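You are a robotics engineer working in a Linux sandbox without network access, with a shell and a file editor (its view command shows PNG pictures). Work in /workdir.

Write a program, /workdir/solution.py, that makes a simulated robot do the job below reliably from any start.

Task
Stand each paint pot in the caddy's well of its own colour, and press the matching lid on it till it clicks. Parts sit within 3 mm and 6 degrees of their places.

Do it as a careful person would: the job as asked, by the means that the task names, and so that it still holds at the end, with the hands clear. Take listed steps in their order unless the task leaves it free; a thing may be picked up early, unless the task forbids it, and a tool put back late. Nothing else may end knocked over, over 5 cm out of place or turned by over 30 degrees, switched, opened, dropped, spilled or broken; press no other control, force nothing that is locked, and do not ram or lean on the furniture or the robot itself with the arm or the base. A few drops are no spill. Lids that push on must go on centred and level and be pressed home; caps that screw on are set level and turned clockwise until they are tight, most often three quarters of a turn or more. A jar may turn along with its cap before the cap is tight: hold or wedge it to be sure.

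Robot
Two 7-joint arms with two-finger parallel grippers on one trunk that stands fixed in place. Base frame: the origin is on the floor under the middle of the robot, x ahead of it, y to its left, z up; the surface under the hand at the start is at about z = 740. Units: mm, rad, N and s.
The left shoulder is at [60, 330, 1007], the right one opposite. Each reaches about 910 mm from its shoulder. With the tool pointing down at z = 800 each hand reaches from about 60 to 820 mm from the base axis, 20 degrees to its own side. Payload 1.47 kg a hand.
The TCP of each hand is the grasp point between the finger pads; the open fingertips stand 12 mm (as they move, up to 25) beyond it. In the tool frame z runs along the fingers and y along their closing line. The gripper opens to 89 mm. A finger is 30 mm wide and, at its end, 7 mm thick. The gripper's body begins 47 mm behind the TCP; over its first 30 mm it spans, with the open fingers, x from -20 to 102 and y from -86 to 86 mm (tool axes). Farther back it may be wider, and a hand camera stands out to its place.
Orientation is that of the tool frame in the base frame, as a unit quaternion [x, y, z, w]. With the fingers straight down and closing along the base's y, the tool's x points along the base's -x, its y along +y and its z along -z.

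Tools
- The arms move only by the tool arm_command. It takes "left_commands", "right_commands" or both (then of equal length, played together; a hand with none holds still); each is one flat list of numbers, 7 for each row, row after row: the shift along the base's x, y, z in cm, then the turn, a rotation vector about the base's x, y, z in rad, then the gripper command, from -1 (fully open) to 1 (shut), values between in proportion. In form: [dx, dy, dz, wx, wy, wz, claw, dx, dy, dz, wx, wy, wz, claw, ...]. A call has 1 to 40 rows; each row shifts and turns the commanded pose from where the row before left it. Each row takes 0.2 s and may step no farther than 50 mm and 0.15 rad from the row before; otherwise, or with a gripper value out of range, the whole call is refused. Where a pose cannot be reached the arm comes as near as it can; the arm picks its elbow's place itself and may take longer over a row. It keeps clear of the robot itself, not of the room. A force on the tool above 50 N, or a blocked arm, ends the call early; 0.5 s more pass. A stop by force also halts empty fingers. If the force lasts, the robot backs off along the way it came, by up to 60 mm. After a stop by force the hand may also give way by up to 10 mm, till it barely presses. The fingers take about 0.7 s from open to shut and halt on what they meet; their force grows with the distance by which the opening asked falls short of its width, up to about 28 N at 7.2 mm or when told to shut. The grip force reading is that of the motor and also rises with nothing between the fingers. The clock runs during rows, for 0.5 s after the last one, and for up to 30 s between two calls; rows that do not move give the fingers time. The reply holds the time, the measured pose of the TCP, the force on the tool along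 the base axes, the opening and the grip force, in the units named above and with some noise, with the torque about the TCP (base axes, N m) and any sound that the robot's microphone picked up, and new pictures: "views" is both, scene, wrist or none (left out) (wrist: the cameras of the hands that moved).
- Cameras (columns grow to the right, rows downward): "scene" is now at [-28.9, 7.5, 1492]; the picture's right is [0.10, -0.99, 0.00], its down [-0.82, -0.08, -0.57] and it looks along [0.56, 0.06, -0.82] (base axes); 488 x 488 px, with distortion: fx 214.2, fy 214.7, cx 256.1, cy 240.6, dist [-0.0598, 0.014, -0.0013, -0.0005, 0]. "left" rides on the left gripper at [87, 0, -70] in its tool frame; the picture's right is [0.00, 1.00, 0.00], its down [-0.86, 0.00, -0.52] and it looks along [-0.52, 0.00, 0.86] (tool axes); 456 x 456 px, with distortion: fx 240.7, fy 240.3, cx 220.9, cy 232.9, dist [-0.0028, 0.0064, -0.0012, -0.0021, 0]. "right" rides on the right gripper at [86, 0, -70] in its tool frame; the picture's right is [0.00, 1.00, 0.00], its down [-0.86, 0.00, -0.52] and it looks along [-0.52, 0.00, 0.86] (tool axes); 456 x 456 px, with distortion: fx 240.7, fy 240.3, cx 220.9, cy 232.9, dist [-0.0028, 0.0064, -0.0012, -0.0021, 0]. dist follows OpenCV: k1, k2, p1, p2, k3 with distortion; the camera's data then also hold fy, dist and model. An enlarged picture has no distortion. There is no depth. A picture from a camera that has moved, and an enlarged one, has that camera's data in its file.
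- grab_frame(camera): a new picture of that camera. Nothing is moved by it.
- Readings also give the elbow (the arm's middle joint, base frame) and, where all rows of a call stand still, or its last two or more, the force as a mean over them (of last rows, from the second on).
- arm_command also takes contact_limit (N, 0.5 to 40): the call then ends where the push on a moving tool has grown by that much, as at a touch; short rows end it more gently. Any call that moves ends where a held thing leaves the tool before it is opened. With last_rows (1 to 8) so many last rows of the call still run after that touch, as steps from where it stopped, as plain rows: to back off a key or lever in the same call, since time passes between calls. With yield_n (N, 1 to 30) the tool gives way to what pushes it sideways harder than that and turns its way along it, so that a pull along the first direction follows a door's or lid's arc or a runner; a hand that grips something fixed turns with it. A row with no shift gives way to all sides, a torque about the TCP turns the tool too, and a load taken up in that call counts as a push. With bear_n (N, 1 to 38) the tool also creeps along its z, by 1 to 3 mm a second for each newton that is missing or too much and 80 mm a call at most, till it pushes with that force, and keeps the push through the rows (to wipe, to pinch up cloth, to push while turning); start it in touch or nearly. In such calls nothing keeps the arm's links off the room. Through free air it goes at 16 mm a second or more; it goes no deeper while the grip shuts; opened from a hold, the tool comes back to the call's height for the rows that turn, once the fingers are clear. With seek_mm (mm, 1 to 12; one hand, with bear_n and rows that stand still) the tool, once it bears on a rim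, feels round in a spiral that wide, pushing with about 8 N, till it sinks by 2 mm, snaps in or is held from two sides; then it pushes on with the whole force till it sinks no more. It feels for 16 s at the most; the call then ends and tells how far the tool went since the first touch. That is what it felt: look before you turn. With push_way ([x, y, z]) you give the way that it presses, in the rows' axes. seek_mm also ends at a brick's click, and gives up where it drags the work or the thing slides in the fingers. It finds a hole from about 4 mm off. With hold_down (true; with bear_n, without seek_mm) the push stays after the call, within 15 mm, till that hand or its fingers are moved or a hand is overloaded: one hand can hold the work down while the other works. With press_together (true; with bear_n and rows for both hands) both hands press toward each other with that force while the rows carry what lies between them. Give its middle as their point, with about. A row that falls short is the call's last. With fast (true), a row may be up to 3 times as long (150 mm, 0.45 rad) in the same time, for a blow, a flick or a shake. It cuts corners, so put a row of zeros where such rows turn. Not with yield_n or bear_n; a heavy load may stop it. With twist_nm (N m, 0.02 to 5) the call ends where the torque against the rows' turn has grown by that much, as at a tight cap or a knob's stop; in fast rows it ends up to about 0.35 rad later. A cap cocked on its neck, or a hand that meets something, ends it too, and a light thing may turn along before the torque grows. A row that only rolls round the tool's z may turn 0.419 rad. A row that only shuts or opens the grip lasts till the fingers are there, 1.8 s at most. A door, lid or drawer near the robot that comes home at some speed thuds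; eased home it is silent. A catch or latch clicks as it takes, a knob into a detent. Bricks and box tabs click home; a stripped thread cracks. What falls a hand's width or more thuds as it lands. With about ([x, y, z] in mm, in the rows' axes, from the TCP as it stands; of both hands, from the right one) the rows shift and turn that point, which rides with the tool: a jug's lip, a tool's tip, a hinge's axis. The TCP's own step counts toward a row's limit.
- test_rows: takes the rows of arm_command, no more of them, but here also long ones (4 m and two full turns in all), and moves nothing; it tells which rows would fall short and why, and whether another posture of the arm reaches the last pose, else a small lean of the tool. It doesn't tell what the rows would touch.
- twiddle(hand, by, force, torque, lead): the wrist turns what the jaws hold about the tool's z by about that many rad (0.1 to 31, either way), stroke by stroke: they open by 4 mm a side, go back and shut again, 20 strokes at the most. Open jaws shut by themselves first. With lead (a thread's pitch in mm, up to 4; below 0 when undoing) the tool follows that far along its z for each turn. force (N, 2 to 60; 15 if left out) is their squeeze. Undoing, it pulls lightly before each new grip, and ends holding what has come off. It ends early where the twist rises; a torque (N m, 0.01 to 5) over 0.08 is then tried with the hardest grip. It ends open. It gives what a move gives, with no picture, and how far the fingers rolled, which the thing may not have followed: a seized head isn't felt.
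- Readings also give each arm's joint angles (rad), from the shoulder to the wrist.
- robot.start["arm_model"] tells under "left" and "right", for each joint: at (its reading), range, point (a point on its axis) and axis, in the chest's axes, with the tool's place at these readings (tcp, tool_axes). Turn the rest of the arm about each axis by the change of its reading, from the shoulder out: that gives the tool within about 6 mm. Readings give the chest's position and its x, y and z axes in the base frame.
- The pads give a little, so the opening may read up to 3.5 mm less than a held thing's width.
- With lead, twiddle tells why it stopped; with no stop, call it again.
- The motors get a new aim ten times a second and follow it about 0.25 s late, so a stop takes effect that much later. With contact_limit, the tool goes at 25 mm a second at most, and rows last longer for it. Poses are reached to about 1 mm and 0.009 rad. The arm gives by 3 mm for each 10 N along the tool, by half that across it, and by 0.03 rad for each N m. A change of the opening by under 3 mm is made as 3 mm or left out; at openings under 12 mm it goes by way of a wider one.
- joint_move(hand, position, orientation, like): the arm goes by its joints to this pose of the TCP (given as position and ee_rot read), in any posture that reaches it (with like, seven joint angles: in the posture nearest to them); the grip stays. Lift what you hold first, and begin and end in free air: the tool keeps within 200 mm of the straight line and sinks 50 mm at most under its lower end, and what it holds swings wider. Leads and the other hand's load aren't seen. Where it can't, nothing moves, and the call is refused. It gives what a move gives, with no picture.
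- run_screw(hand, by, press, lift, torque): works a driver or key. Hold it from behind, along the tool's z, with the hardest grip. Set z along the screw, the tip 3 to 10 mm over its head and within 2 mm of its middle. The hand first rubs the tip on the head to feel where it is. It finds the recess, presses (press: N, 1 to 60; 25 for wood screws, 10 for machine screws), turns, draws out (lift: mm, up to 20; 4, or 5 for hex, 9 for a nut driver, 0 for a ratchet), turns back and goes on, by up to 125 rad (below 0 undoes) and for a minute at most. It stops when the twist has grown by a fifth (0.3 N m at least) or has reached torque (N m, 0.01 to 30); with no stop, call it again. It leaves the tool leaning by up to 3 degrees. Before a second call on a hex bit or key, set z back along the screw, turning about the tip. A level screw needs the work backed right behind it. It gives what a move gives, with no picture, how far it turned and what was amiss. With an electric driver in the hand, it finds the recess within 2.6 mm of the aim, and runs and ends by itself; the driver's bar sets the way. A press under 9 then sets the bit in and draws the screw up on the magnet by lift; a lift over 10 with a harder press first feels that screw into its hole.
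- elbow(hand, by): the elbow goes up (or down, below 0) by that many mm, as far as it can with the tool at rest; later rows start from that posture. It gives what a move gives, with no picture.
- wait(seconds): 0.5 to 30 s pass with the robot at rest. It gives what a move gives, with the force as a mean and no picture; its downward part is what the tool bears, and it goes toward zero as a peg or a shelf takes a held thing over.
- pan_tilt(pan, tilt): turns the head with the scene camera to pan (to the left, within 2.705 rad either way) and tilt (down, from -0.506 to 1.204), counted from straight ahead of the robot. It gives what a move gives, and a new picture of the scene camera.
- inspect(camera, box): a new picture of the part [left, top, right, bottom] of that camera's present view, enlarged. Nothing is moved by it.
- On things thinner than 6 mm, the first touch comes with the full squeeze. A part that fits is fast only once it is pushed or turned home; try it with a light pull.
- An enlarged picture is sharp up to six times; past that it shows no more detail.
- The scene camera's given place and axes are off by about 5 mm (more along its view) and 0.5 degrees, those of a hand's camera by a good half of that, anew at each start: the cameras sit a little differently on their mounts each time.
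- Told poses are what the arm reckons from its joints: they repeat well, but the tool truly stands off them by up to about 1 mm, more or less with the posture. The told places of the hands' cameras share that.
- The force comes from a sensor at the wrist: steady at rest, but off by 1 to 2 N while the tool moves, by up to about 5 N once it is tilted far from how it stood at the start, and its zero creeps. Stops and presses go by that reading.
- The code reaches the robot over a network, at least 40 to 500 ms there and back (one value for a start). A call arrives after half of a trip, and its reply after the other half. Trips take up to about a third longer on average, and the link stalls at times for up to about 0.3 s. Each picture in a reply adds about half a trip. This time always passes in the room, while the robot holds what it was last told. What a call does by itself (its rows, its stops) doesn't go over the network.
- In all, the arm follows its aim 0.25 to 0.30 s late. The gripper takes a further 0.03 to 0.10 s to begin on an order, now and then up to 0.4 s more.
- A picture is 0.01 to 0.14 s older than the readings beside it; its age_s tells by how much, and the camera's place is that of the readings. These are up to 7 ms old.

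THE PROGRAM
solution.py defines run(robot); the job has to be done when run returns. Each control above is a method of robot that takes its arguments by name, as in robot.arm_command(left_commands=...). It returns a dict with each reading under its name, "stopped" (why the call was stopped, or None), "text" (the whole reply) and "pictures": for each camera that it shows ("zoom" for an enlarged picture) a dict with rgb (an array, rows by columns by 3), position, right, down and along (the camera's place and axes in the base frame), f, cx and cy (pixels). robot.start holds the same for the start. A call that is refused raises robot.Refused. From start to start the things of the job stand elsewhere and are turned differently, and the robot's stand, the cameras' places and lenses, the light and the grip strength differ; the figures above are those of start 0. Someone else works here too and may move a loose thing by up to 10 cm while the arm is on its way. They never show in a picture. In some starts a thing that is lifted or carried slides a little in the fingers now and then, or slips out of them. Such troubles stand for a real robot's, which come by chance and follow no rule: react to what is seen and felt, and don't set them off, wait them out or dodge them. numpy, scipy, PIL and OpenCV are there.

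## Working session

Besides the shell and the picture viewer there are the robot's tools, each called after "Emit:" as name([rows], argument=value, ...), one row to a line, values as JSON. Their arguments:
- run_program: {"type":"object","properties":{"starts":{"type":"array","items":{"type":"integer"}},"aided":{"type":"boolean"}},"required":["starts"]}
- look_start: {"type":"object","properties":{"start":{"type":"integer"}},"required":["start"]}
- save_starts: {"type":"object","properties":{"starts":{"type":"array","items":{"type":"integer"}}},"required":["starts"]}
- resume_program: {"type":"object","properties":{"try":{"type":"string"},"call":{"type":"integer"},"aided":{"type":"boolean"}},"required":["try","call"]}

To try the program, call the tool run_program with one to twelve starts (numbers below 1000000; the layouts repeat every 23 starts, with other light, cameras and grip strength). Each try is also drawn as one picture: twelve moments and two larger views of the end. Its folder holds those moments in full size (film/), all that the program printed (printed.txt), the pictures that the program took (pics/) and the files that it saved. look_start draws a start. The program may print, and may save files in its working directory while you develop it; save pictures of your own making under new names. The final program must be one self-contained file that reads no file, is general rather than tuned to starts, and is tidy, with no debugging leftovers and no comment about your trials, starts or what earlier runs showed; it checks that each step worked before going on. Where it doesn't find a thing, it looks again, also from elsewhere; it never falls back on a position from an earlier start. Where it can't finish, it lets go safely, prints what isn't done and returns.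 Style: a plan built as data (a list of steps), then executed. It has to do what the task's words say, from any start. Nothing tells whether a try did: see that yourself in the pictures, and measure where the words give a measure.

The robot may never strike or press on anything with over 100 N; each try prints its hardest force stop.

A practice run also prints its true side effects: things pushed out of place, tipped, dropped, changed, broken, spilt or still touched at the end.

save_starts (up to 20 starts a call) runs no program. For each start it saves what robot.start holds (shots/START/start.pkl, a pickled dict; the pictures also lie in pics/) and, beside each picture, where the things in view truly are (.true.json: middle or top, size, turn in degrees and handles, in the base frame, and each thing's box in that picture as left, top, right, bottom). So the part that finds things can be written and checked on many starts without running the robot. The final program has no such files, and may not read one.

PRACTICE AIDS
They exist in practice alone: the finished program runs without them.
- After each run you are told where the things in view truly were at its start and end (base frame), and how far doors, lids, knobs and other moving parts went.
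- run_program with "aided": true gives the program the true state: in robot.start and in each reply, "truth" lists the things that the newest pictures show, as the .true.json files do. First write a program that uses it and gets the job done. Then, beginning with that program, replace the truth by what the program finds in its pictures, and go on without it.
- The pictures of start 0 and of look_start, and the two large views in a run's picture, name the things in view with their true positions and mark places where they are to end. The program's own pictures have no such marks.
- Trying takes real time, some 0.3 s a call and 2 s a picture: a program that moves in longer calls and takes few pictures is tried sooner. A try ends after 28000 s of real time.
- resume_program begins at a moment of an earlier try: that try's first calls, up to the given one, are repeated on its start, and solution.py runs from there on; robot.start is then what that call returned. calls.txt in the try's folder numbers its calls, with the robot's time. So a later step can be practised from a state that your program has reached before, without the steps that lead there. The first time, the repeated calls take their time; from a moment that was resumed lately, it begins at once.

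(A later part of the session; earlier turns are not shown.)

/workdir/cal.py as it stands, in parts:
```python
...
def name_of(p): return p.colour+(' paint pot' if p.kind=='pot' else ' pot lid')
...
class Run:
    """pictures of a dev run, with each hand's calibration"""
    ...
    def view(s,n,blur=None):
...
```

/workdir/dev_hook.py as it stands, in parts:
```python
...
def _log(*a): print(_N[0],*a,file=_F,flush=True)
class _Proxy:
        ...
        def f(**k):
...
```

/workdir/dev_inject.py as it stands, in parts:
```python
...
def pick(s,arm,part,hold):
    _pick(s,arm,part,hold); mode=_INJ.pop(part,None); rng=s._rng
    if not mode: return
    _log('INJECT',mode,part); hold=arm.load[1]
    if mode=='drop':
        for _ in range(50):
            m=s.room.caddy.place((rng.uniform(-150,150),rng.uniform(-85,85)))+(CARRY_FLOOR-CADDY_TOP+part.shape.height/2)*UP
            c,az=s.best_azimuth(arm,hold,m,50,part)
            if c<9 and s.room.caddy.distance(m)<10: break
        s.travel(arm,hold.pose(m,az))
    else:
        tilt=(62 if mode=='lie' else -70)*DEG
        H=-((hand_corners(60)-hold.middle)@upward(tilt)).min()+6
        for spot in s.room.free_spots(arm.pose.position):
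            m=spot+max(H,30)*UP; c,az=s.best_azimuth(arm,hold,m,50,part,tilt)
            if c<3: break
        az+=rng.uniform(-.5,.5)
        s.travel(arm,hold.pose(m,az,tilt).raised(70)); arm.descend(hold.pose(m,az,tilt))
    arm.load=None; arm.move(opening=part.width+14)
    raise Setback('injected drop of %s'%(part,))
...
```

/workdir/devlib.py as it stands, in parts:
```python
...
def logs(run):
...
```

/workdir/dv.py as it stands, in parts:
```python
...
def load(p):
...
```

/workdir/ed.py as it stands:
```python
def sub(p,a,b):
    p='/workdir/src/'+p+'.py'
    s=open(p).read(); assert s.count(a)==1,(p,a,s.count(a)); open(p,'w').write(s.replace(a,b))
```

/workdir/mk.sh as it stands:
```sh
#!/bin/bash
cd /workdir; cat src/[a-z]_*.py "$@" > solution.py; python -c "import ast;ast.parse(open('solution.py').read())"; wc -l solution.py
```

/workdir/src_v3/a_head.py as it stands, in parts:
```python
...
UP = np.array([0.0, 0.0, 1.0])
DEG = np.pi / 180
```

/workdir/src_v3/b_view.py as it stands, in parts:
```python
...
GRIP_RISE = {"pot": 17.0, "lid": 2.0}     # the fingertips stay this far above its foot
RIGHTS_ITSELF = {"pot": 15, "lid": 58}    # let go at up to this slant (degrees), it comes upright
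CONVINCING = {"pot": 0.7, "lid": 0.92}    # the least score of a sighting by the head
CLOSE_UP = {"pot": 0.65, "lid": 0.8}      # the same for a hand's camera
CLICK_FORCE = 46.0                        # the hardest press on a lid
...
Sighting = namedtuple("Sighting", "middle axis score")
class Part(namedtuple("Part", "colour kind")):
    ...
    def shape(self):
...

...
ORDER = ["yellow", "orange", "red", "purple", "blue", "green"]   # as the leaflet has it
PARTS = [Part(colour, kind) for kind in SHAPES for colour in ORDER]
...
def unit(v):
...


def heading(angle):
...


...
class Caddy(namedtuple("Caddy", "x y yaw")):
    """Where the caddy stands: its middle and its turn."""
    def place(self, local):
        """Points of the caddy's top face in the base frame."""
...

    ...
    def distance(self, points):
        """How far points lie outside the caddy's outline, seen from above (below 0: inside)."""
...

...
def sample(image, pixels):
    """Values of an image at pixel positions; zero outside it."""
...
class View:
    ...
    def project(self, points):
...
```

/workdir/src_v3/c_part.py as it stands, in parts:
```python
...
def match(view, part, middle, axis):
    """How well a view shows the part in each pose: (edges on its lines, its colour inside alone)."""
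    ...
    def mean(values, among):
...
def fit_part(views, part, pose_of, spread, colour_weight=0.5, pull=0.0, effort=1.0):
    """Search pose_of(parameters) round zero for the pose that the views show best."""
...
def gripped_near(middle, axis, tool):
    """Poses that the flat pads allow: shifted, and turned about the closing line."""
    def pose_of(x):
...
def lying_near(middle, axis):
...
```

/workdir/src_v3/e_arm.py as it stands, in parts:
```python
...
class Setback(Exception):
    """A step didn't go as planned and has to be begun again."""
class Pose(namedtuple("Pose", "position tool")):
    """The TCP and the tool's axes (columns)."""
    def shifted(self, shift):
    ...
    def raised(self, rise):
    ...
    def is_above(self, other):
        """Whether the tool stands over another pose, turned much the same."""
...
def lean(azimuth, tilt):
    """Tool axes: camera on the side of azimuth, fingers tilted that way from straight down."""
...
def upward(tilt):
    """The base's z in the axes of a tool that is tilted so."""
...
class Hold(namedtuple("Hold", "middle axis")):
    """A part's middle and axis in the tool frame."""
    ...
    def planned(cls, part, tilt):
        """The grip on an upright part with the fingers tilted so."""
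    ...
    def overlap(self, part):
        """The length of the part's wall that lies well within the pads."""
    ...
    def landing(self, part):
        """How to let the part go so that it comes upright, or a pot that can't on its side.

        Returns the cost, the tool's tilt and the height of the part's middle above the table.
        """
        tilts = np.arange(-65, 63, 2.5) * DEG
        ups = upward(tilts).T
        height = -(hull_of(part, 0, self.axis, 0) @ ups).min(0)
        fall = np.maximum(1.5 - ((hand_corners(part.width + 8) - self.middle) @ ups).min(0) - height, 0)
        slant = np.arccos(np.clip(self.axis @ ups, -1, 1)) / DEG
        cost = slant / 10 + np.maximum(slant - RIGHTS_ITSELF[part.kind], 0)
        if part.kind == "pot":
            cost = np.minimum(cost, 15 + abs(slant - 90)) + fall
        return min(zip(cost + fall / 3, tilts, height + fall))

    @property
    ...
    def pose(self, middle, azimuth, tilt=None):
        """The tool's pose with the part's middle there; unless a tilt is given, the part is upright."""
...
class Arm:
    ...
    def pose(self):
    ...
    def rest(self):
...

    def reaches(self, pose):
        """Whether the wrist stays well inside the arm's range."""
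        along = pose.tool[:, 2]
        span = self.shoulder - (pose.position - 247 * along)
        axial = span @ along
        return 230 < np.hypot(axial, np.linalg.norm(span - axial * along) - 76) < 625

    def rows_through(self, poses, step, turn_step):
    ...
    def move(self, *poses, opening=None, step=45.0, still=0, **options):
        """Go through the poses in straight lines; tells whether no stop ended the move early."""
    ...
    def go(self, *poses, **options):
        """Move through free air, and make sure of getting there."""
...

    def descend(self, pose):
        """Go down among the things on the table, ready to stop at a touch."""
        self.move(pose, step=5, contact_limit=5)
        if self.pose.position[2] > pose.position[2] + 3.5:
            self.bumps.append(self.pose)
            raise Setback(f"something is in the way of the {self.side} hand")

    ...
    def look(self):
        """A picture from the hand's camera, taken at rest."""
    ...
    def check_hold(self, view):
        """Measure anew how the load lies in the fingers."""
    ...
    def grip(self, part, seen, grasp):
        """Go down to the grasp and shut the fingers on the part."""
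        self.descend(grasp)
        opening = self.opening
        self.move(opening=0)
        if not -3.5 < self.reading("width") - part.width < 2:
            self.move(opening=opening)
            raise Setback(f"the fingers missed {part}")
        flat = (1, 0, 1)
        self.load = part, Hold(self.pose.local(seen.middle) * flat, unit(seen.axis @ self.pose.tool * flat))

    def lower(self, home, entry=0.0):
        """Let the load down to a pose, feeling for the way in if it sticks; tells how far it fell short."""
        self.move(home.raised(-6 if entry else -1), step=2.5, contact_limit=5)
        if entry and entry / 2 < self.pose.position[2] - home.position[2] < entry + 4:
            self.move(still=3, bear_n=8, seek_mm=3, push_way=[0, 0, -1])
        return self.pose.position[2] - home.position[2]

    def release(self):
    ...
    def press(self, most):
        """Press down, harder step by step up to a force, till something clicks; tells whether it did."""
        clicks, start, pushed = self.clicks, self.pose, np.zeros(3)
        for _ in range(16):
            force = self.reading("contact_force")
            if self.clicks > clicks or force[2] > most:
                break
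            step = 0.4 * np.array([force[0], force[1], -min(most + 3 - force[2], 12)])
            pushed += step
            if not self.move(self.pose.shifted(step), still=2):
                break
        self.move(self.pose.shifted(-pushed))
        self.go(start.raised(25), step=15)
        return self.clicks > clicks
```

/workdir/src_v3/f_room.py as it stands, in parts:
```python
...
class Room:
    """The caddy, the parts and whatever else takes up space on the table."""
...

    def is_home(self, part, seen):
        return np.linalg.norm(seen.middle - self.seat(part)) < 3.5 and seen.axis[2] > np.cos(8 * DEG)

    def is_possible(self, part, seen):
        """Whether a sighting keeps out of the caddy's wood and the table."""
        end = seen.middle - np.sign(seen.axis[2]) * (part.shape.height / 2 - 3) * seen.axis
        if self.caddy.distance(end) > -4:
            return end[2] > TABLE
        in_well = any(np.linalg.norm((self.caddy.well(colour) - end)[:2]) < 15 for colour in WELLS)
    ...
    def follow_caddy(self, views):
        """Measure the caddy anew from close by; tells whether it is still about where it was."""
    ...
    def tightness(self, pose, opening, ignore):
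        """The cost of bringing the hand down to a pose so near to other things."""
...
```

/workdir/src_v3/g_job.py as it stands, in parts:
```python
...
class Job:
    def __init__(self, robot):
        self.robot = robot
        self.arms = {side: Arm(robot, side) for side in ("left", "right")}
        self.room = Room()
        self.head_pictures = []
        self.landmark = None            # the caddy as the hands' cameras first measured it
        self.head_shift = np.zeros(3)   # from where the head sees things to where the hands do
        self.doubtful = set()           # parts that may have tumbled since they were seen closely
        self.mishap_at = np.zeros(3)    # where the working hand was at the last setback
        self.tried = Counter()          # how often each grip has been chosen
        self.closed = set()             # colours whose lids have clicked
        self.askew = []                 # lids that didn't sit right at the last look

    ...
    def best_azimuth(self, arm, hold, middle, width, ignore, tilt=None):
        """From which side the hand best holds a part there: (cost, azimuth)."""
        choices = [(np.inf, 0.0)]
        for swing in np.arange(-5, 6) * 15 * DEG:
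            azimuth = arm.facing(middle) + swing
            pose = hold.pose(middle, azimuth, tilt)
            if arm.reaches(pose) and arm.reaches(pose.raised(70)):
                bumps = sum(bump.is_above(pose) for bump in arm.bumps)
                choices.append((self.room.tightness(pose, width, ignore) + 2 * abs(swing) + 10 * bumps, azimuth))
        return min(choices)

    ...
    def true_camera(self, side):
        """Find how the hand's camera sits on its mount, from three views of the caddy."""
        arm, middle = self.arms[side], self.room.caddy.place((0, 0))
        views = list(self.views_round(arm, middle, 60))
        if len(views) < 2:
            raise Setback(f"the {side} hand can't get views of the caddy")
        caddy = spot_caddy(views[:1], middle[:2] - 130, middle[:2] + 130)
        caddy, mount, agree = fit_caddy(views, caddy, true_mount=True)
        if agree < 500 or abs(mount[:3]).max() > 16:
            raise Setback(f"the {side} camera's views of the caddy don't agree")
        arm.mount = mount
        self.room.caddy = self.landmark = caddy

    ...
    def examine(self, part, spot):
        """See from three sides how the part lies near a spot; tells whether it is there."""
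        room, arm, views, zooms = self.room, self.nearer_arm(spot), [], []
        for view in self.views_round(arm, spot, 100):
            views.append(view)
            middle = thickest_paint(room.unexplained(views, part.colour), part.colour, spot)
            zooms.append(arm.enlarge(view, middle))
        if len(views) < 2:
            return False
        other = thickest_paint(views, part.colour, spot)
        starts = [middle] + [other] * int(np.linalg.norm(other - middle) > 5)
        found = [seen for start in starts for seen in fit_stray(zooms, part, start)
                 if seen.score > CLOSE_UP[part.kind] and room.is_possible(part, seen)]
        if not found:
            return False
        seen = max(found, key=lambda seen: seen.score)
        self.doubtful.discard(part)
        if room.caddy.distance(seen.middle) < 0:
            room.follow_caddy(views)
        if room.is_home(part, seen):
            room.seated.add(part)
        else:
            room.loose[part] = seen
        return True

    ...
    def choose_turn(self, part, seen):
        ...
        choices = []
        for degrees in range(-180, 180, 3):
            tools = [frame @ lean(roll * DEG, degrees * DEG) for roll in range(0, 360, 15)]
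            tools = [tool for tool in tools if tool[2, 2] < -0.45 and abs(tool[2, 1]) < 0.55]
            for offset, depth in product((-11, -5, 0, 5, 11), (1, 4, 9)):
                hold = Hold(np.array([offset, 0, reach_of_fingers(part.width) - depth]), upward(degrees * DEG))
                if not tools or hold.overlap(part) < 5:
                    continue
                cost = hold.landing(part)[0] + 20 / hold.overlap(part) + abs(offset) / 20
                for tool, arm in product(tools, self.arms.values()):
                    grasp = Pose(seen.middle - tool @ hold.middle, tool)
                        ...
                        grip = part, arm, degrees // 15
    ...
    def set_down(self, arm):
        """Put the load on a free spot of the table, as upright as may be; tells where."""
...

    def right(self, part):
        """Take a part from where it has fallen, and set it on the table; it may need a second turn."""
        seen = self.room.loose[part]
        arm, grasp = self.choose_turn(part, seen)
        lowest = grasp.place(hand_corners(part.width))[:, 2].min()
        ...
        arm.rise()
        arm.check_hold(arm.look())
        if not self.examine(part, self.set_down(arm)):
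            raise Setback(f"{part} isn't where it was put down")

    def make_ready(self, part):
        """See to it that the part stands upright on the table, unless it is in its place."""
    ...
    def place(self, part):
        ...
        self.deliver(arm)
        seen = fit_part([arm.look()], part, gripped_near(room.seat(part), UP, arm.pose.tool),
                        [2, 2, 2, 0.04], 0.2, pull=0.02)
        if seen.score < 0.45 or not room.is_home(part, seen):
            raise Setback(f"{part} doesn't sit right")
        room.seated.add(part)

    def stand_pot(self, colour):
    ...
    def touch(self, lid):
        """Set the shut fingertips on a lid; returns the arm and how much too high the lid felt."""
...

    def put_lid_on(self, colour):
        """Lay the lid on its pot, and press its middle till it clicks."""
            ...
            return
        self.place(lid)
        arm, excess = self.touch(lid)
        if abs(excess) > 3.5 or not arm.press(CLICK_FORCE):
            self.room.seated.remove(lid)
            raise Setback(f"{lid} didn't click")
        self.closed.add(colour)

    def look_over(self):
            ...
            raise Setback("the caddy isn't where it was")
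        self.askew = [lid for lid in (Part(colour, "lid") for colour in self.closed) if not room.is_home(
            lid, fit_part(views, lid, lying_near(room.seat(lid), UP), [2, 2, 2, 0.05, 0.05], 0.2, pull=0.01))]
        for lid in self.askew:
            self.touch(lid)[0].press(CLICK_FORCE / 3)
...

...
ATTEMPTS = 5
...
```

```bash
cd /workdir; python - <<'E'
from ed import sub
sub('c_part','''    """Search pose_of(parameters) round zero for the pose that the views show best."""''','''    """Search pose_of(parameters), within a few spreads of zero, for the pose that the views show best."""''')
sub('c_part','''        tried = np.vstack([best, rng.multivariate_normal(best, cover, count)])
''','''        tried = np.vstack([best, rng.multivariate_normal(best, cover, count)]).clip(-limit, limit)
''')
sub('c_part','''    best, cover = np.zeros(len(spread)), np.diag(np.square(spread))
''','''    best, cover, limit = np.zeros(len(spread)), np.diag(np.square(spread)), reach * np.array(spread)
''')
sub('c_part','pull=0.0, effort=1.0):','pull=0.0, effort=1.0, reach=np.inf):')
E
cat > t24.py <<'E'
# seat hypotheses in three-view sets
from cal import *
import sys,re
out=[]
for run in sys.argv[2:]:
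    R=Run(run); L=open(f'runs/{run}/dev.txt').read().split('\n'); sets=[]; cur=None
    for l in L:
        m=re.match(r'(\d+) == examine',l)
        if m: cur=int(m[1])
        m=re.match(r'(\d+) STRAY',l)
        if m and cur: sets.append([k for k in R.by if cur<k<=int(m[1]) and R.by[k][0]!='zoom']); cur=None
    hand=[k for k in R.by if R.by[k][0] in('left','right')]
    sets=[hand[:3]]+sets+([hand[-3:]] if run>'019' else []); done=set()
    for ks in sets:
        if len(ks)<2: continue
        V=[R.view(k)[0] for k in ks]; T=R.by[ks[-1]][2]; c=T['paint caddy']
        room=Room(); room.caddy=Caddy(*c['centre'][:2],c['turned']*DEG if 'turned' in c else c['yaw']*DEG)
        if any(np.linalg.norm((v.eye-room.caddy.place((0,0)))[:2])>330 for v in V): continue
        room.seated={p for p in PARTS if name_of(p) in T and np.linalg.norm(T[name_of(p)]['centre']-room.seat(p))<4}
        ok=room.follow_caddy(V)
        if not ok: continue
        for p in PARTS:
            seat=room.seat(p)
            if not all(abs(v.project(seat)-228).max()<150 and sample(v.open,v.project(seat[None]))[0]>.5 for v in V): continue
            if p.kind=='pot' and Part(p.colour,'lid') in room.seated: continue
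            if p.kind=='lid' and Part(p.colour,'pot') not in room.seated: continue
            t=T.get(name_of(p)); d=np.linalg.norm(t['centre']-seat) if t else 999
            key=(p,round(min(d,60)/5))
            if key in done: continue
            done.add(key)
            s=fit_part(V,p,lying_near(seat,UP),[2,2,2,.07,.07],0.0,pull=0.01,reach=3)
            e,col=np.mean([match(v,p,s.middle[None],s.axis[None]) for v in V],0)[:,0]
            out.append((run,ks[0],p.colour,p.kind,d,t and t['tilt'],e,col,np.linalg.norm(s.middle-seat),np.degrees(np.arccos(s.axis[2]))))
pickle.dump(out,open(sys.argv[1],'wb'))
E
python - <<'E'
from devlib import *
L=logs('019_start42'); print(L[-1][3]['paint caddy'])
E
```

```text
{'name': 'paint caddy', 'centre': [681.0, -30.0, 753.0], 'size': [291.0, 156.0, 26.0], 'yaw': -89.0, 'tilt': 0, 'foot_top_z': [740.0, 766.0]}
```

```bash
cd /workdir; export OMP_NUM_THREADS=1 OPENBLAS_NUM_THREADS=1; (timeout 560 python t24.py s1.pkl 019_start27 019_start29 019_start31 019_start42 019_start45 019_start47 017_start18 017_start19 2>&1 | tail -3) & (timeout 560 python t24.py s2.pkl 017_start2{0,1,2,3,4,5} 015_start1{2,3,4,5} 2>&1 | tail -3); wait
cat > t25.py <<'E'
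import pickle,numpy as np
np.set_printoptions(precision=2,suppress=True,linewidth=200)
O=pickle.load(open('s1.pkl','rb'))+pickle.load(open('s2.pkl','rb'))
for kind in('pot','lid'):
    for nm,f in(('home',lambda d:d<3),('near',lambda d:3<=d<30),('away',lambda d:d>=30)):
        A=[o for o in O if o[3]==kind and f(o[4])]
        if not A: continue
        print(kind,nm,len(A))
        for i,k in((6,'edge'),(7,'col'),(8,'off'),(9,'lean')): print('   ',k,np.percentile([o[i] for o in A],[0,2,10,50,90,98,100]))
        if nm=='near':
            for o in A: print('     ',o[:4],np.array(o[4:],float))
E
python t25.py
```

```text
pot home 59
    edge [0.34 0.38 0.54 0.63 0.68 0.7  0.72]
    col [-0.08  0.02  0.08  0.2   0.3   0.32  0.33]
    off [0.22 0.23 0.37 0.68 0.97 1.45 1.62]
    lean [0.04 0.07 0.33 1.1  2.4  3.58 4.03]
pot near 3
    edge [0.64 0.64 0.65 0.67 0.67 0.67 0.67]
    col [0.05 0.05 0.07 0.14 0.23 0.25 0.25]
    off [0.33 0.36 0.5  1.19 3.04 3.41 3.5 ]
    lean [ 1.    1.01  1.07  1.35  9.31 10.9  11.29]
      ('019_start27', 81, 'yellow', 'pot') [3.02 0.   0.67 0.05 1.19 1.  ]
      ('019_start27', 1071, 'blue', 'pot') [3.55 0.   0.64 0.14 0.33 1.35]
      ('017_start21', 469, 'orange', 'pot') [ 4.5  11.    0.67  0.25  3.5  11.29]
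pot away 52
    edge [0.4  0.42 0.48 0.55 0.61 0.63 0.64]
    col [-0.47 -0.47 -0.4  -0.1   0.09  0.19  0.24]
    off [2.04 2.92 3.9  6.12 6.87 8.48 9.19]
    lean [ 6.59  6.63 10.4  13.16 15.8  16.52 16.54]
lid home 28
    edge [0.38 0.43 0.54 0.61 0.67 0.68 0.69]
    col [0.46 0.47 0.48 0.52 0.59 0.64 0.67]
    off [0.14 0.17 0.38 0.86 1.34 2.05 2.39]
    lean [1.07 1.31 2.14 3.05 4.52 5.1  5.36]
lid away 54
    edge [0.27 0.33 0.4  0.52 0.57 0.59 0.6 ]
    col [-0.07 -0.02  0.02  0.13  0.27  0.35  0.36]
    off [4.91 4.97 5.59 6.07 6.83 7.53 7.82]
    lean [ 0.7   1.41  2.59  5.67 11.66 13.7  14.94]
```

```bash
cd /workdir; export OMP_NUM_THREADS=1 OPENBLAS_NUM_THREADS=1; python - <<'E'
s=open('t24.py').read()
s=s.replace("np.degrees(np.arccos(s.axis[2]))))","np.degrees(np.arccos(s.axis[2])),min(sample(v.masks[p.colour],v.project(seat+p.shape.head[1]*UP+11*heading(np.arange(12)*30*DEG))).mean() for v in V)))")
open('t24.py','w').write(s)
E
cat > t26.py <<'E'
# single view after placing
from cal import *
import sys,re
out=[]
for run in sys.argv[2:]:
    R=Run(run); L=open(f'runs/{run}/dev.txt').read().split('\n'); short=False; cad=None
    for l in L:
        m=re.match(r'(\d+) CADDY \[(.*?)\]',l)
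        if m: cad=np.array(m[2].split(),float)
        if 'SHORT' in l: short=True
        if '==' in l or 'CADDY' in l: short=False
        m=re.match(r'(\d+) FIT the (\w+) (\w+) 4',l)
        if m and short:
            short=False; p=Part(m[2],m[3]); v,P,T=R.view(int(m[1])); room=Room(); room.caddy=Caddy(cad[0],cad[1],cad[2]/57.3); seat=room.seat(p); t=T[name_of(p)]
            row=[run,m[1],p.colour,p.kind,np.linalg.norm(t['centre']-seat),t['tilt']]
            for cw,pull in((0,.01),(0,.02),(.1,.02)):
                s=fit_part([v],p,lying_near(seat,UP),[2,2,2,.07,.07],cw,pull=pull,reach=3); row+=[np.linalg.norm(s.middle-seat),np.degrees(np.arccos(s.axis[2]))]
            row.append(sample(v.masks[p.colour],v.project(seat+p.shape.head[1]*UP+11*heading(np.arange(12)*30*DEG))).mean())
            out.append(row)
pickle.dump(out,open(sys.argv[1],'wb'))
E
A="019_start27 019_start29 019_start31 019_start42 019_start45 019_start47 017_start18 017_start19"; B="017_start20 017_start21 017_start22 017_start23 017_start24 017_start25 015_start12 015_start13 015_start14 015_start15"
(python t24.py s1.pkl $A; python t26.py q1.pkl $A) 2>&1 | tail -3 & (python t24.py s2.pkl $B; python t26.py q2.pkl $B) 2>&1 | tail -3; wait
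python - <<'E'
import pickle,numpy as np
np.set_printoptions(precision=2,suppress=True,linewidth=200)
O=pickle.load(open('s1.pkl','rb'))+pickle.load(open('s2.pkl','rb'))
for kind in('pot','lid'):
    for nm,f in(('home',lambda d:d<4),('away',lambda d:d>=30)):
        A=[o for o in O if o[3]==kind and f(o[4])]
        print(kind,nm,len(A),'paint',np.percentile([o[10] for o in A],[0,2,10,50,90,98,100]),'pass',sum(o[8]<3.5 and o[9]<8 for o in A))
O=pickle.load(open('q1.pkl','rb'))+pickle.load(open('q2.pkl','rb'))
for kind in('pot','lid'):
    A=[o for o in O if o[3]==kind and o[4]<3.5]; print(kind,len(A))
    for i in range(6,13): print('  ',i,np.percentile([o[i] for o in A],[0,2,10,50,90,98,100]))
    for o in O:
        if o[3]==kind and (o[4]>=3.5 or o[8]>3.3 or o[9]>7): print(o[:4],np.array(o[4:]))
E
```

```text
Still running in the background as job /tmp/bash_jobs.1000/716f994a63ca (pid 5834).
```

```bash
cd /workdir; grep -h "heard" runs/01[4579]_*/dev.txt | sed -E 's/.*(contact_limit|bear_n).*heard: ([a-z ]*).*/\1 \2/; s/^[0-9]+ +[lr] [aj] .*heard: ([a-z ]*).*/plain \1/' | sort | uniq -c; cat /tmp/bash_jobs.1000/716f994a63ca/stdout
```

```text
    120 plain snap
      3 plain thud
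pot home 61 paint [0.18 0.36 0.67 1.   1.   1.   1.  ] pass 61
pot away 52 paint [0.17 0.18 0.19 0.51 0.95 0.98 0.99] pass 0
lid home 28 paint [0.58 0.71 0.86 1.   1.   1.   1.  ] pass 28
lid away 54 paint [0.06 0.22 0.34 0.54 0.66 0.69 0.72] pass 0
pot 104
   6 [0.11 0.21 0.39 1.17 2.29 3.28 3.82]
   7 [0.26 0.74 1.11 2.98 5.3  6.21 6.84]
   8 [0.04 0.07 0.29 0.61 1.14 1.5  2.02]
   9 [0.03 0.1  0.64 2.08 3.92 4.74 5.06]
   10 [0.08 0.17 0.29 0.61 1.36 2.11 3.1 ]
   11 [0.28 0.3  0.75 2.36 4.53 5.33 5.55]
   12 [0.37 0.47 0.59 1.   1.   1.   1.  ]
['019_start27', '57', 'yellow', 'pot'] [8.14 0.   6.78 1.66 6.74 1.64 6.55 1.65 1.  ]
['019_start45', '177', 'purple', 'pot'] [5.82 0.   4.09 2.22 4.03 2.25 4.02 2.22 1.  ]
['017_start22', '487', 'green', 'pot'] [62.69  0.    6.68 14.51  5.33 12.45  5.25 11.79  0.16]
['017_start22', '493', 'green', 'pot'] [62.91  1.    4.74 13.74  2.8  14.3   3.91 14.24  0.17]
['017_start22', '499', 'green', 'pot'] [63.73  1.    4.2  15.55  3.67 15.5   2.32 10.73  0.26]
['015_start13', '149', 'blue', 'pot'] [59.22  1.    3.8   7.75  1.8   3.28  2.16  1.63  0.58]
lid 100
   6 [0.26 0.35 0.48 1.13 3.31 5.62 6.81]
   7 [ 0.28  0.49  0.87  3.3  11.46 13.51 14.18]
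   8 [0.16 0.19 0.38 0.9  2.44 3.9  6.63]
   9 [ 0.1   0.24  0.58  2.02  5.74  8.88 10.24]
   10 [0.15 0.2  0.36 0.86 1.95 3.57 6.88]
   11 [ 0.06  0.17  0.53  1.81  6.76  9.04 10.29]
   12 [0.68 1.   1.   1.   1.   1.   1.  ]
['019_start27', '708', 'orange', 'lid'] [ 2.43  0.    0.77 10.5   0.97 10.24  0.89 10.29  1.  ]
['019_start27', '906', 'purple', 'lid'] [ 38.72 179.     2.21  10.64   2.36   6.57   5.1    5.83   0.67]
['019_start27', '915', 'purple', 'lid'] [ 40.21 179.     5.14   7.74   2.19   5.55   5.01   5.31   0.67]
['019_start27', '1009', 'purple', 'lid'] [ 39.65 180.     4.34   2.9    4.01   3.12   4.34   2.89   0.67]
['019_start27', '1018', 'purple', 'lid'] [ 39.3  180.     4.73   6.75   3.76   3.19   3.96   3.13   0.57]
['019_start27', '1027', 'purple', 'lid'] [ 39.71 179.     4.64   3.87   4.29  11.36   4.16  11.03   0.5 ]
['019_start42', '419', 'purple', 'lid'] [0.97 0.   6.81 9.04 6.63 8.88 6.88 9.02 1.  ]
['017_start20', '383', 'red', 'lid'] [2.22 0.   2.87 9.45 2.65 7.56 2.78 7.55 1.  ]
['017_start25', '486', 'purple', 'lid'] [0.96 0.   4.   6.28 3.89 6.29 3.81 6.34 1.  ]
['015_start12', '403', 'green', 'lid'] [0.69 0.   3.57 8.88 3.54 7.29 3.47 7.38 1.  ]
['015_start13', '399', 'purple', 'lid'] [ 1.36  0.    0.72 10.11  0.96  7.05  0.92  7.09  1.  ]
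['015_start13', '422', 'blue', 'lid'] [ 0.71  0.    5.91 13.51  0.68  7.42  0.63  7.39  1.  ]
['015_start15', '226', 'yellow', 'lid'] [3.27 0.   3.65 9.14 3.36 8.05 3.57 7.93 1.  ]
['015_start15', '438', 'green', 'lid'] [ 2.84  0.    4.81 12.22  4.31  8.93  0.99  1.67  1.  ]
```

```bash
cd /workdir; python - <<'E'
from ed import sub
sub('a_head','''RIGHTS_ITSELF = {"pot": 15, "lid": 58}    # let go at up to this slant (degrees), it comes upright
''','''RIGHTS_ITSELF = {"pot": 15, "lid": 50}    # let go at up to this slant (degrees), it comes upright
LIES_STILL = {"pot": 90, "lid": 180}      # another slant at which it can be put down
''')
sub('e_arm','''        """How to let the part go so that it comes upright, or a pot that can't on its side.
''','''        """How to put the part down so that it comes upright, or else lies still.
''')
sub('e_arm','''        cost = slant / 10 + np.maximum(slant - RIGHTS_ITSELF[part.kind], 0)
        if part.kind == "pot":
            cost = np.minimum(cost, 15 + abs(slant - 90)) + fall
        return min(zip(cost + fall / 3, tilts, height + fall))
''','''        cost = np.minimum(slant / 10 + np.maximum(slant - RIGHTS_ITSELF[part.kind], 0),
                          15 + abs(slant - LIES_STILL[part.kind]))
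        return min(zip(cost + 1.3 * fall, tilts, height + fall))

    def is_passable(self, part, slack):
        """Whether the part is a lid with its top turned away from the hand, for the other hand to take."""
        return part.kind == "lid" and self.axis @ upward(-160 * DEG) > np.cos(slack)
''')
sub('e_arm','''    def reaches(self, pose):
        """Whether the wrist stays well inside the arm's range."""
        along = pose.tool[:, 2]
        span = self.shoulder - (pose.position - 247 * along)
        axial = span @ along
        return 230 < np.hypot(axial, np.linalg.norm(span - axial * along) - 76) < 625
''','''    def stretch(self, pose):
        """How far the wrist is from the shoulder."""
        along = pose.tool[:, 2]
        span = self.shoulder - (pose.position - 247 * along)
        axial = span @ along
        return np.hypot(axial, np.linalg.norm(span - axial * along) - 76)

    def reaches(self, pose):
        return 230 < self.stretch(pose) < 628
''')
sub('e_arm','''    def descend(self, pose):
        """Go down among the things on the table, ready to stop at a touch."""
        self.move(pose, step=5, contact_limit=5)
        if self.pose.position[2] > pose.position[2] + 3.5:
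''','''    def approach(self, pose):
        """Go in among other things, ready to stop at a touch."""
        way = unit(pose.position - self.pose.position)
        self.move(pose, step=5, contact_limit=5)
        if (pose.position - self.pose.position) @ way > 3.5:
''')
sub('e_arm','''        """Go down to the grasp and shut the fingers on the part."""
        self.descend(grasp)
''','''        """Go to the grasp and shut the fingers on the part."""
        self.approach(grasp)
''')
sub('g_job','arm.descend(','arm.approach(')
sub('e_arm','''        self.move(home.raised(-6 if entry else -1), step=2.5, contact_limit=5)
        if entry and entry / 2 < self.pose.position[2] - home.position[2] < entry + 4:
            self.move(still=3, bear_n=8, seek_mm=3, push_way=[0, 0, -1])
        return self.pose.position[2] - home.position[2]
''','''        def short():
            return self.pose.position[2] - home.position[2]

        self.move(home.raised(-6 if entry else -1), step=2.5, contact_limit=5)
        if entry and 3 < short() < entry + 4:
            self.move(self.pose.raised(-4 - short()), step=1.5, contact_limit=8)
        if entry and entry - 3 < short() < entry + 4:
            self.move(still=3, bear_n=8, seek_mm=3, push_way=[0, 0, -1])
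        return short()
''')
sub('e_arm','''        """Press down, harder step by step up to a force, till something clicks; tells whether it did."""''',
'''        """Press down, harder step by step up to a force, till something clicks."""''')
sub('e_arm','''        self.go(start.raised(25), step=15)
        return self.clicks > clicks
''','''        self.go(start.raised(25), step=15)
''')
sub('f_room','''    def is_home(self, part, seen):
        return np.linalg.norm(seen.middle - self.seat(part)) < 3.5 and seen.axis[2] > np.cos(8 * DEG)
''','''    def is_home(self, part, seen):
        return np.linalg.norm(seen.middle - self.seat(part)) < 3.5 and seen.axis[2] > np.cos(8 * DEG)

    def shows_seated(self, views, part):
        """Whether the part's lines are seen in its place; its colour tells little in front of the ring."""
        return self.is_home(part, fit_part(views, part, lying_near(self.seat(part), UP), [2, 2, 2, 0.07, 0.07],
                                           colour_weight=0, pull=0.03 / len(views), reach=3))
''')
sub('g_job','''                bumps = sum(bump.is_above(pose) for bump in arm.bumps)
                choices.append((self.room.tightness(pose, width, ignore) + 2 * abs(swing) + 10 * bumps, azimuth))
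''','''                awkward = 2 * abs(swing) + max(arm.stretch(pose.raised(70)) - 610, 0) / 6
                bumps = sum(bump.is_above(pose) for bump in arm.bumps)
                choices.append((self.room.tightness(pose, width, ignore) + awkward + 10 * bumps, azimuth))
''')
sub('g_job','''        if len(views) < 2:
            return False
        other = thickest_paint''','''        if len(views) < 2:
            return False
        if room.caddy.distance(spot) < 0 and room.follow_caddy(views):
            if np.linalg.norm((spot - room.seat(part))[:2]) < 40 and room.shows_seated(views, part):
                room.seated.add(part)
                return True
        other = thickest_paint''')
sub('g_job','''        if room.caddy.distance(seen.middle) < 0:
            room.follow_caddy(views)
        if room.is_home''','''        if room.is_home''')
sub('g_job','''                cost = hold.landing(part)[0] + 20 / hold.overlap(part) + abs(offset) / 20
''','''                cost = 10 if hold.is_passable(part, 22 * DEG) else hold.landing(part)[0]
                cost += 20 / hold.overlap(part) + abs(offset) / 20
''')
sub('g_job','''    def right(self, part):
        """Take a part from where it has fallen, and set it on the table; it may need a second turn."""
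        seen = self.room.loose[part]
''','''    def pass_over(self, giver):
        """Turn an upside-down lid over by passing it to the other hand, which is returned."""
        part, hold = giver.load
        taker = next(arm for arm in self.arms.values() if arm is not giver)
        side = np.sign(giver.shoulder[1])
        middle = (giver.shoulder + taker.shoulder) / 2 + (440, 0, -57)
        tool = Rotation.from_euler("X", -side * 90 * DEG).as_matrix() @ lean(0, hold.tilt + np.pi)
        self.rest()
        giver.go(Pose(middle - tool @ hold.middle, tool), step=25)
        hold = giver.check_hold(giver.look())
        seen = Sighting(giver.pose.place(hold.middle), giver.pose.tool @ hold.axis, 1.0)
        grasp = Hold.planned(part, 0).pose(seen.middle, side * 90 * DEG, 90 * DEG)
        ready = grasp.shifted(-50 * grasp.tool[:, 2])
        taker.go(ready, opening=part.width + 16)
        try:
            taker.grip(part, seen, grasp)
            giver.load = None
            giver.move(opening=part.width + 12)
        finally:
            taker.go(ready, step=15)
        self.rest()
        return taker

    def right(self, part):
        """Take a part from where it has fallen, and set it on the table; it may need a second turn."""
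        self.doubtful.add(part)
        seen = self.room.loose[part]
''')
sub('g_job','''        arm.check_hold(arm.look())
        if not self.examine(part, self.set_down(arm)):''','''        if arm.check_hold(arm.look()).is_passable(part, 40 * DEG):
            arm = self.pass_over(arm)
            arm.check_hold(arm.look())
        if not self.examine(part, self.set_down(arm)):''')
sub('g_job','''        seen = fit_part([arm.look()], part, gripped_near(room.seat(part), UP, arm.pose.tool),
                        [2, 2, 2, 0.04], 0.2, pull=0.02)
        if seen.score < 0.45 or not room.is_home(part, seen):
            raise Setback(f"{part} doesn't sit right")
        room.seated.add(part)
''','''        if room.shows_seated([arm.look()], part):
            room.seated.add(part)
        elif not self.examine(part, room.seat(part)) or part not in room.seated:
            raise Setback(f"{part} doesn't sit right")
''')
sub('g_job','''        self.place(lid)
        arm, excess = self.touch(lid)
        if abs(excess) > 3.5 or not arm.press(CLICK_FORCE):
            self.room.seated.remove(lid)
''','''        clicks = self.clicks_before.setdefault(lid, self.clicks())
        self.place(lid)
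        arm, excess = self.touch(lid)
        if abs(excess) < 3.5:
            arm.press(CLICK_FORCE)
        if self.clicks() == clicks:
            self.room.seated.remove(lid)
''')
sub('g_job','''    def put_lid_on(self, colour):''','''    def clicks(self):
        return sum(arm.clicks for arm in self.arms.values())

    def put_lid_on(self, colour):''')
sub('g_job','''        self.closed = set()             # colours whose lids have clicked
''','''        self.clicks_before = {}         # how many clicks had been heard when each lid was begun
        self.closed = set()             # colours whose lids have clicked
''')
sub('g_job','''        self.askew = [lid for lid in (Part(colour, "lid") for colour in self.closed) if not room.is_home(
            lid, fit_part(views, lid, lying_near(room.seat(lid), UP), [2, 2, 2, 0.05, 0.05], 0.2, pull=0.01))]
''','''        lids = [Part(colour, "lid") for colour in ORDER if colour in self.closed]
        self.askew = [lid for lid in lids if not room.shows_seated(views, lid)]
''')
sub('c_part','''    """Search pose_of(parameters), within a few spreads of zero, for the pose that the views show best."""''','''    """Search pose_of(parameters), up to reach spreads from zero, for the pose that the views show best."""''')
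E
sed -i 's/arm.descend(/arm.approach(/' dev_inject.py
cat > x_pass.py <<'E'

# ---- pass experiment: turn a lid over, then put it on again
def _exp(s):
    for colour in ('yellow','green'):
        p=Part(colour,'lid'); seen=s.room.loose[p]
        arm=s.arms['left' if colour=='green' else 'right']
        for deg in ((0,20,40) if colour=='green' else (35,)):
            hold=Hold.planned(p,deg*DEG)
            if s.best_azimuth(arm,hold,seen.middle,60,p)[0]<20: break
        else: arm=s.arms['right']
        s.pick(arm,p,hold); h=arm.load[1]; arm.load=p,Hold(h.middle,-h.axis); _log('EXP',arm.side,deg)
        t=s.pass_over(arm); h=t.check_hold(t.look()); t.load=p,Hold(h.middle,h.axis)
        s.examine(p,s.set_down(t)); s.make_ready(p)
Job.exp=_exp
PLAN=PLAN[:4]+[('exp',),('leave',)]; ATTEMPTS=1
E
./mk.sh dev_hook.py x_pass.py
```

```text
1398 solution.pyTraceback (most recent call last):
  File "<stdin>", line 2, in <module>
  File "/workdir/ed.py", line 3, in sub
    s=open(p).read(); assert s.count(a)==1,(p,a,s.count(a)); open(p,'w').write(s.replace(a,b))
                             ^^^^^^^^^^^^^
AssertionError: ('/workdir/src/a_head.py', 'RIGHTS_ITSELF = {"pot": 15, "lid": 58}    # let go at up to this slant (degrees), it comes upright\n', 0)
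```

Emit:
run_program(starts=[31,6], aided=true)

```text
start 31: the program crashed; ended at 89 s after 46 calls; force stops 0; side effects: pc lid yellow is still touched; picture: runs/020_start31/film.png
truly, at the start (base frame, mm): paint caddy middle [658.0, 180.0, 753.0], turned -90.0 degrees; red paint pot middle [414.0, 411.0, 759.0], turned -106.0 degrees; orange paint pot middle [491.0, 92.0, 759.0], turned 82.0 degrees; yellow paint pot middle [778.0, 145.0, 759.0], turned 106.0 degrees; green paint pot middle [522.0, 152.0, 759.0], turned -94.0 degrees; blue paint pot middle [625.0, 508.0, 759.0], turned 148.0 degrees; purple paint pot middle [415.0, 102.0, 759.0], turned 107.0 degrees; red pot lid middle [555.0, -193.0, 746.0], turned 28.0 degrees; orange pot lid middle [662.0, -99.0, 746.0], turned -150.0 degrees; yellow pot lid middle [585.0, -65.0, 746.0], turned 115.0 degrees; green pot lid middle [470.0, 10.0, 746.0], turned -153.0 degrees; blue pot lid middle [734.0, -161.0, 746.0], turned 7.0 degrees; purple pot lid middle [622.0, -198.0, 746.0], turned 94.0 degrees
truly, at the end (base frame, mm): paint caddy middle [658.0, 180.0, 753.0], turned -90.0 degrees; red paint pot middle [414.0, 411.0, 759.0], turned -106.0 degrees; orange paint pot middle [491.0, 92.0, 759.0], turned 82.0 degrees; yellow paint pot middle [778.0, 145.0, 759.0], turned 106.0 degrees; green paint pot middle [522.0, 152.0, 759.0], turned -94.0 degrees; blue paint pot middle [625.0, 508.0, 759.0], turned 148.0 degrees; purple paint pot middle [415.0, 102.0, 759.0], turned 107.0 degrees; red pot lid middle [555.0, -193.0, 746.0], turned 28.0 degrees; orange pot lid middle [662.0, -99.0, 746.0], turned -150.0 degrees; yellow pot lid middle [584.0, -64.0, 811.0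], turned 115.0 degrees; green pot lid middle [470.0, 10.0, 746.0], turned -153.0 degrees; blue pot lid middle [734.0, -161.0, 746.0], turned 7.0 degrees; purple pot lid middle [622.0, -198.0, 746.0], turned 94.0 degrees; painted ladybird middle [537.0, 620.0, 750.0], turned -90.0 degrees; red rose head middle [630.0, 621.0, 752.0], turned -90.0 degrees; leaflet middle [931.0, 157.0, 873.0], turned -89.0 degrees
Traceback (most recent call last):
  File "solution.py", line 1381, in run
    try: _run(_Proxy(robot))
         ~~~~^^^^^^^^^^^^^^^
  File "solution.py", line 1317, in run
    getattr(job, step)(*arguments)
    ~~~~~~~~~~~~~~~~~~^^^^^^^^^^^^
  File "solution.py", line 1395, in _exp
    t=s.pass_over(arm); h=t.check_hold(t.look()); t.load=p,Hold(h.middle,h.axis)
      ^^^^^^^^^^^
AttributeError: 'Job' object has no attribute 'pass_over'

start 6: the program crashed; ended at 86 s after 46 calls; force stops 0; side effects: pc lid yellow is still touched; picture: runs/020_start6/film.png
truly, at the start (base frame, mm): paint caddy middle [738.0, -77.0, 753.0], turned -90.0 degrees; red paint pot middle [739.0, 239.0, 759.0], turned 35.0 degrees; orange paint pot middle [486.0, -1.0, 759.0], turned 140.0 degrees; yellow paint pot middle [488.0, -74.0, 759.0], turned 38.0 degrees; green paint pot middle [417.0, -2.0, 759.0], turned 61.0 degrees; blue paint pot middle [460.0, 172.0, 759.0], turned -102.0 degrees; purple paint pot middle [592.0, 6.0, 759.0], turned -56.0 degrees; red pot lid middle [539.0, -273.0, 746.0], turned 167.0 degrees; orange pot lid middle [619.0, -437.0, 746.0], turned -161.0 degrees; yellow pot lid middle [659.0, -293.0, 746.0], turned 46.0 degrees; green pot lid middle [744.0, -330.0, 746.0], turned -37.0 degrees; blue pot lid middle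 [597.0, -185.0, 746.0], turned 134.0 degrees; purple pot lid middle [601.0, -73.0, 746.0], turned -10.0 degrees; painted ladybird middle [587.0, 370.0, 750.0], turned -90.0 degrees; red rose head middle [680.0, 371.0, 752.0], turned -90.0 degrees
truly, at the end (base frame, mm): paint caddy middle [738.0, -77.0, 753.0], turned -90.0 degrees; red paint pot middle [739.0, 239.0, 759.0], turned 35.0 degrees; orange paint pot middle [486.0, -1.0, 759.0], turned 140.0 degrees; yellow paint pot middle [488.0, -74.0, 759.0], turned 38.0 degrees; green paint pot middle [417.0, -2.0, 759.0], turned 61.0 degrees; blue paint pot middle [460.0, 172.0, 759.0], turned -102.0 degrees; purple paint pot middle [592.0, 6.0, 759.0], turned -56.0 degrees; red pot lid middle [539.0, -273.0, 746.0], turned 167.0 degrees; orange pot lid middle [619.0, -437.0, 746.0], turned -161.0 degrees; yellow pot lid middle [658.0, -294.0, 811.0], turned 46.0 degrees; green pot lid middle [744.0, -330.0, 746.0], turned -37.0 degrees; blue pot lid middle [597.0, -185.0, 746.0], turned 134.0 degrees; purple pot lid middle [601.0, -73.0, 746.0], turned -10.0 degrees; pink daisy head middle [588.0, 455.0, 751.0], turned -90.0 degrees; leaf pair middle [583.0, 550.0, 746.0], turned 9.0 degrees; painted ladybird middle [587.0, 370.0, 750.0], turned -90.0 degrees
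Traceback (most recent call last):
  File "solution.py", line 1381, in run
    try: _run(_Proxy(robot))
         ~~~~^^^^^^^^^^^^^^^
  File "solution.py", line 1317, in run
    getattr(job, step)(*arguments)
    ~~~~~~~~~~~~~~~~~~^^^^^^^^^^^^
  File "solution.py", line 1395, in _exp
    t=s.pass_over(arm); h=t.check_hold(t.look()); t.load=p,Hold(h.middle,h.axis)
      ^^^^^^^^^^^
AttributeError: 'Job' object has no attribute 'pass_over'
```

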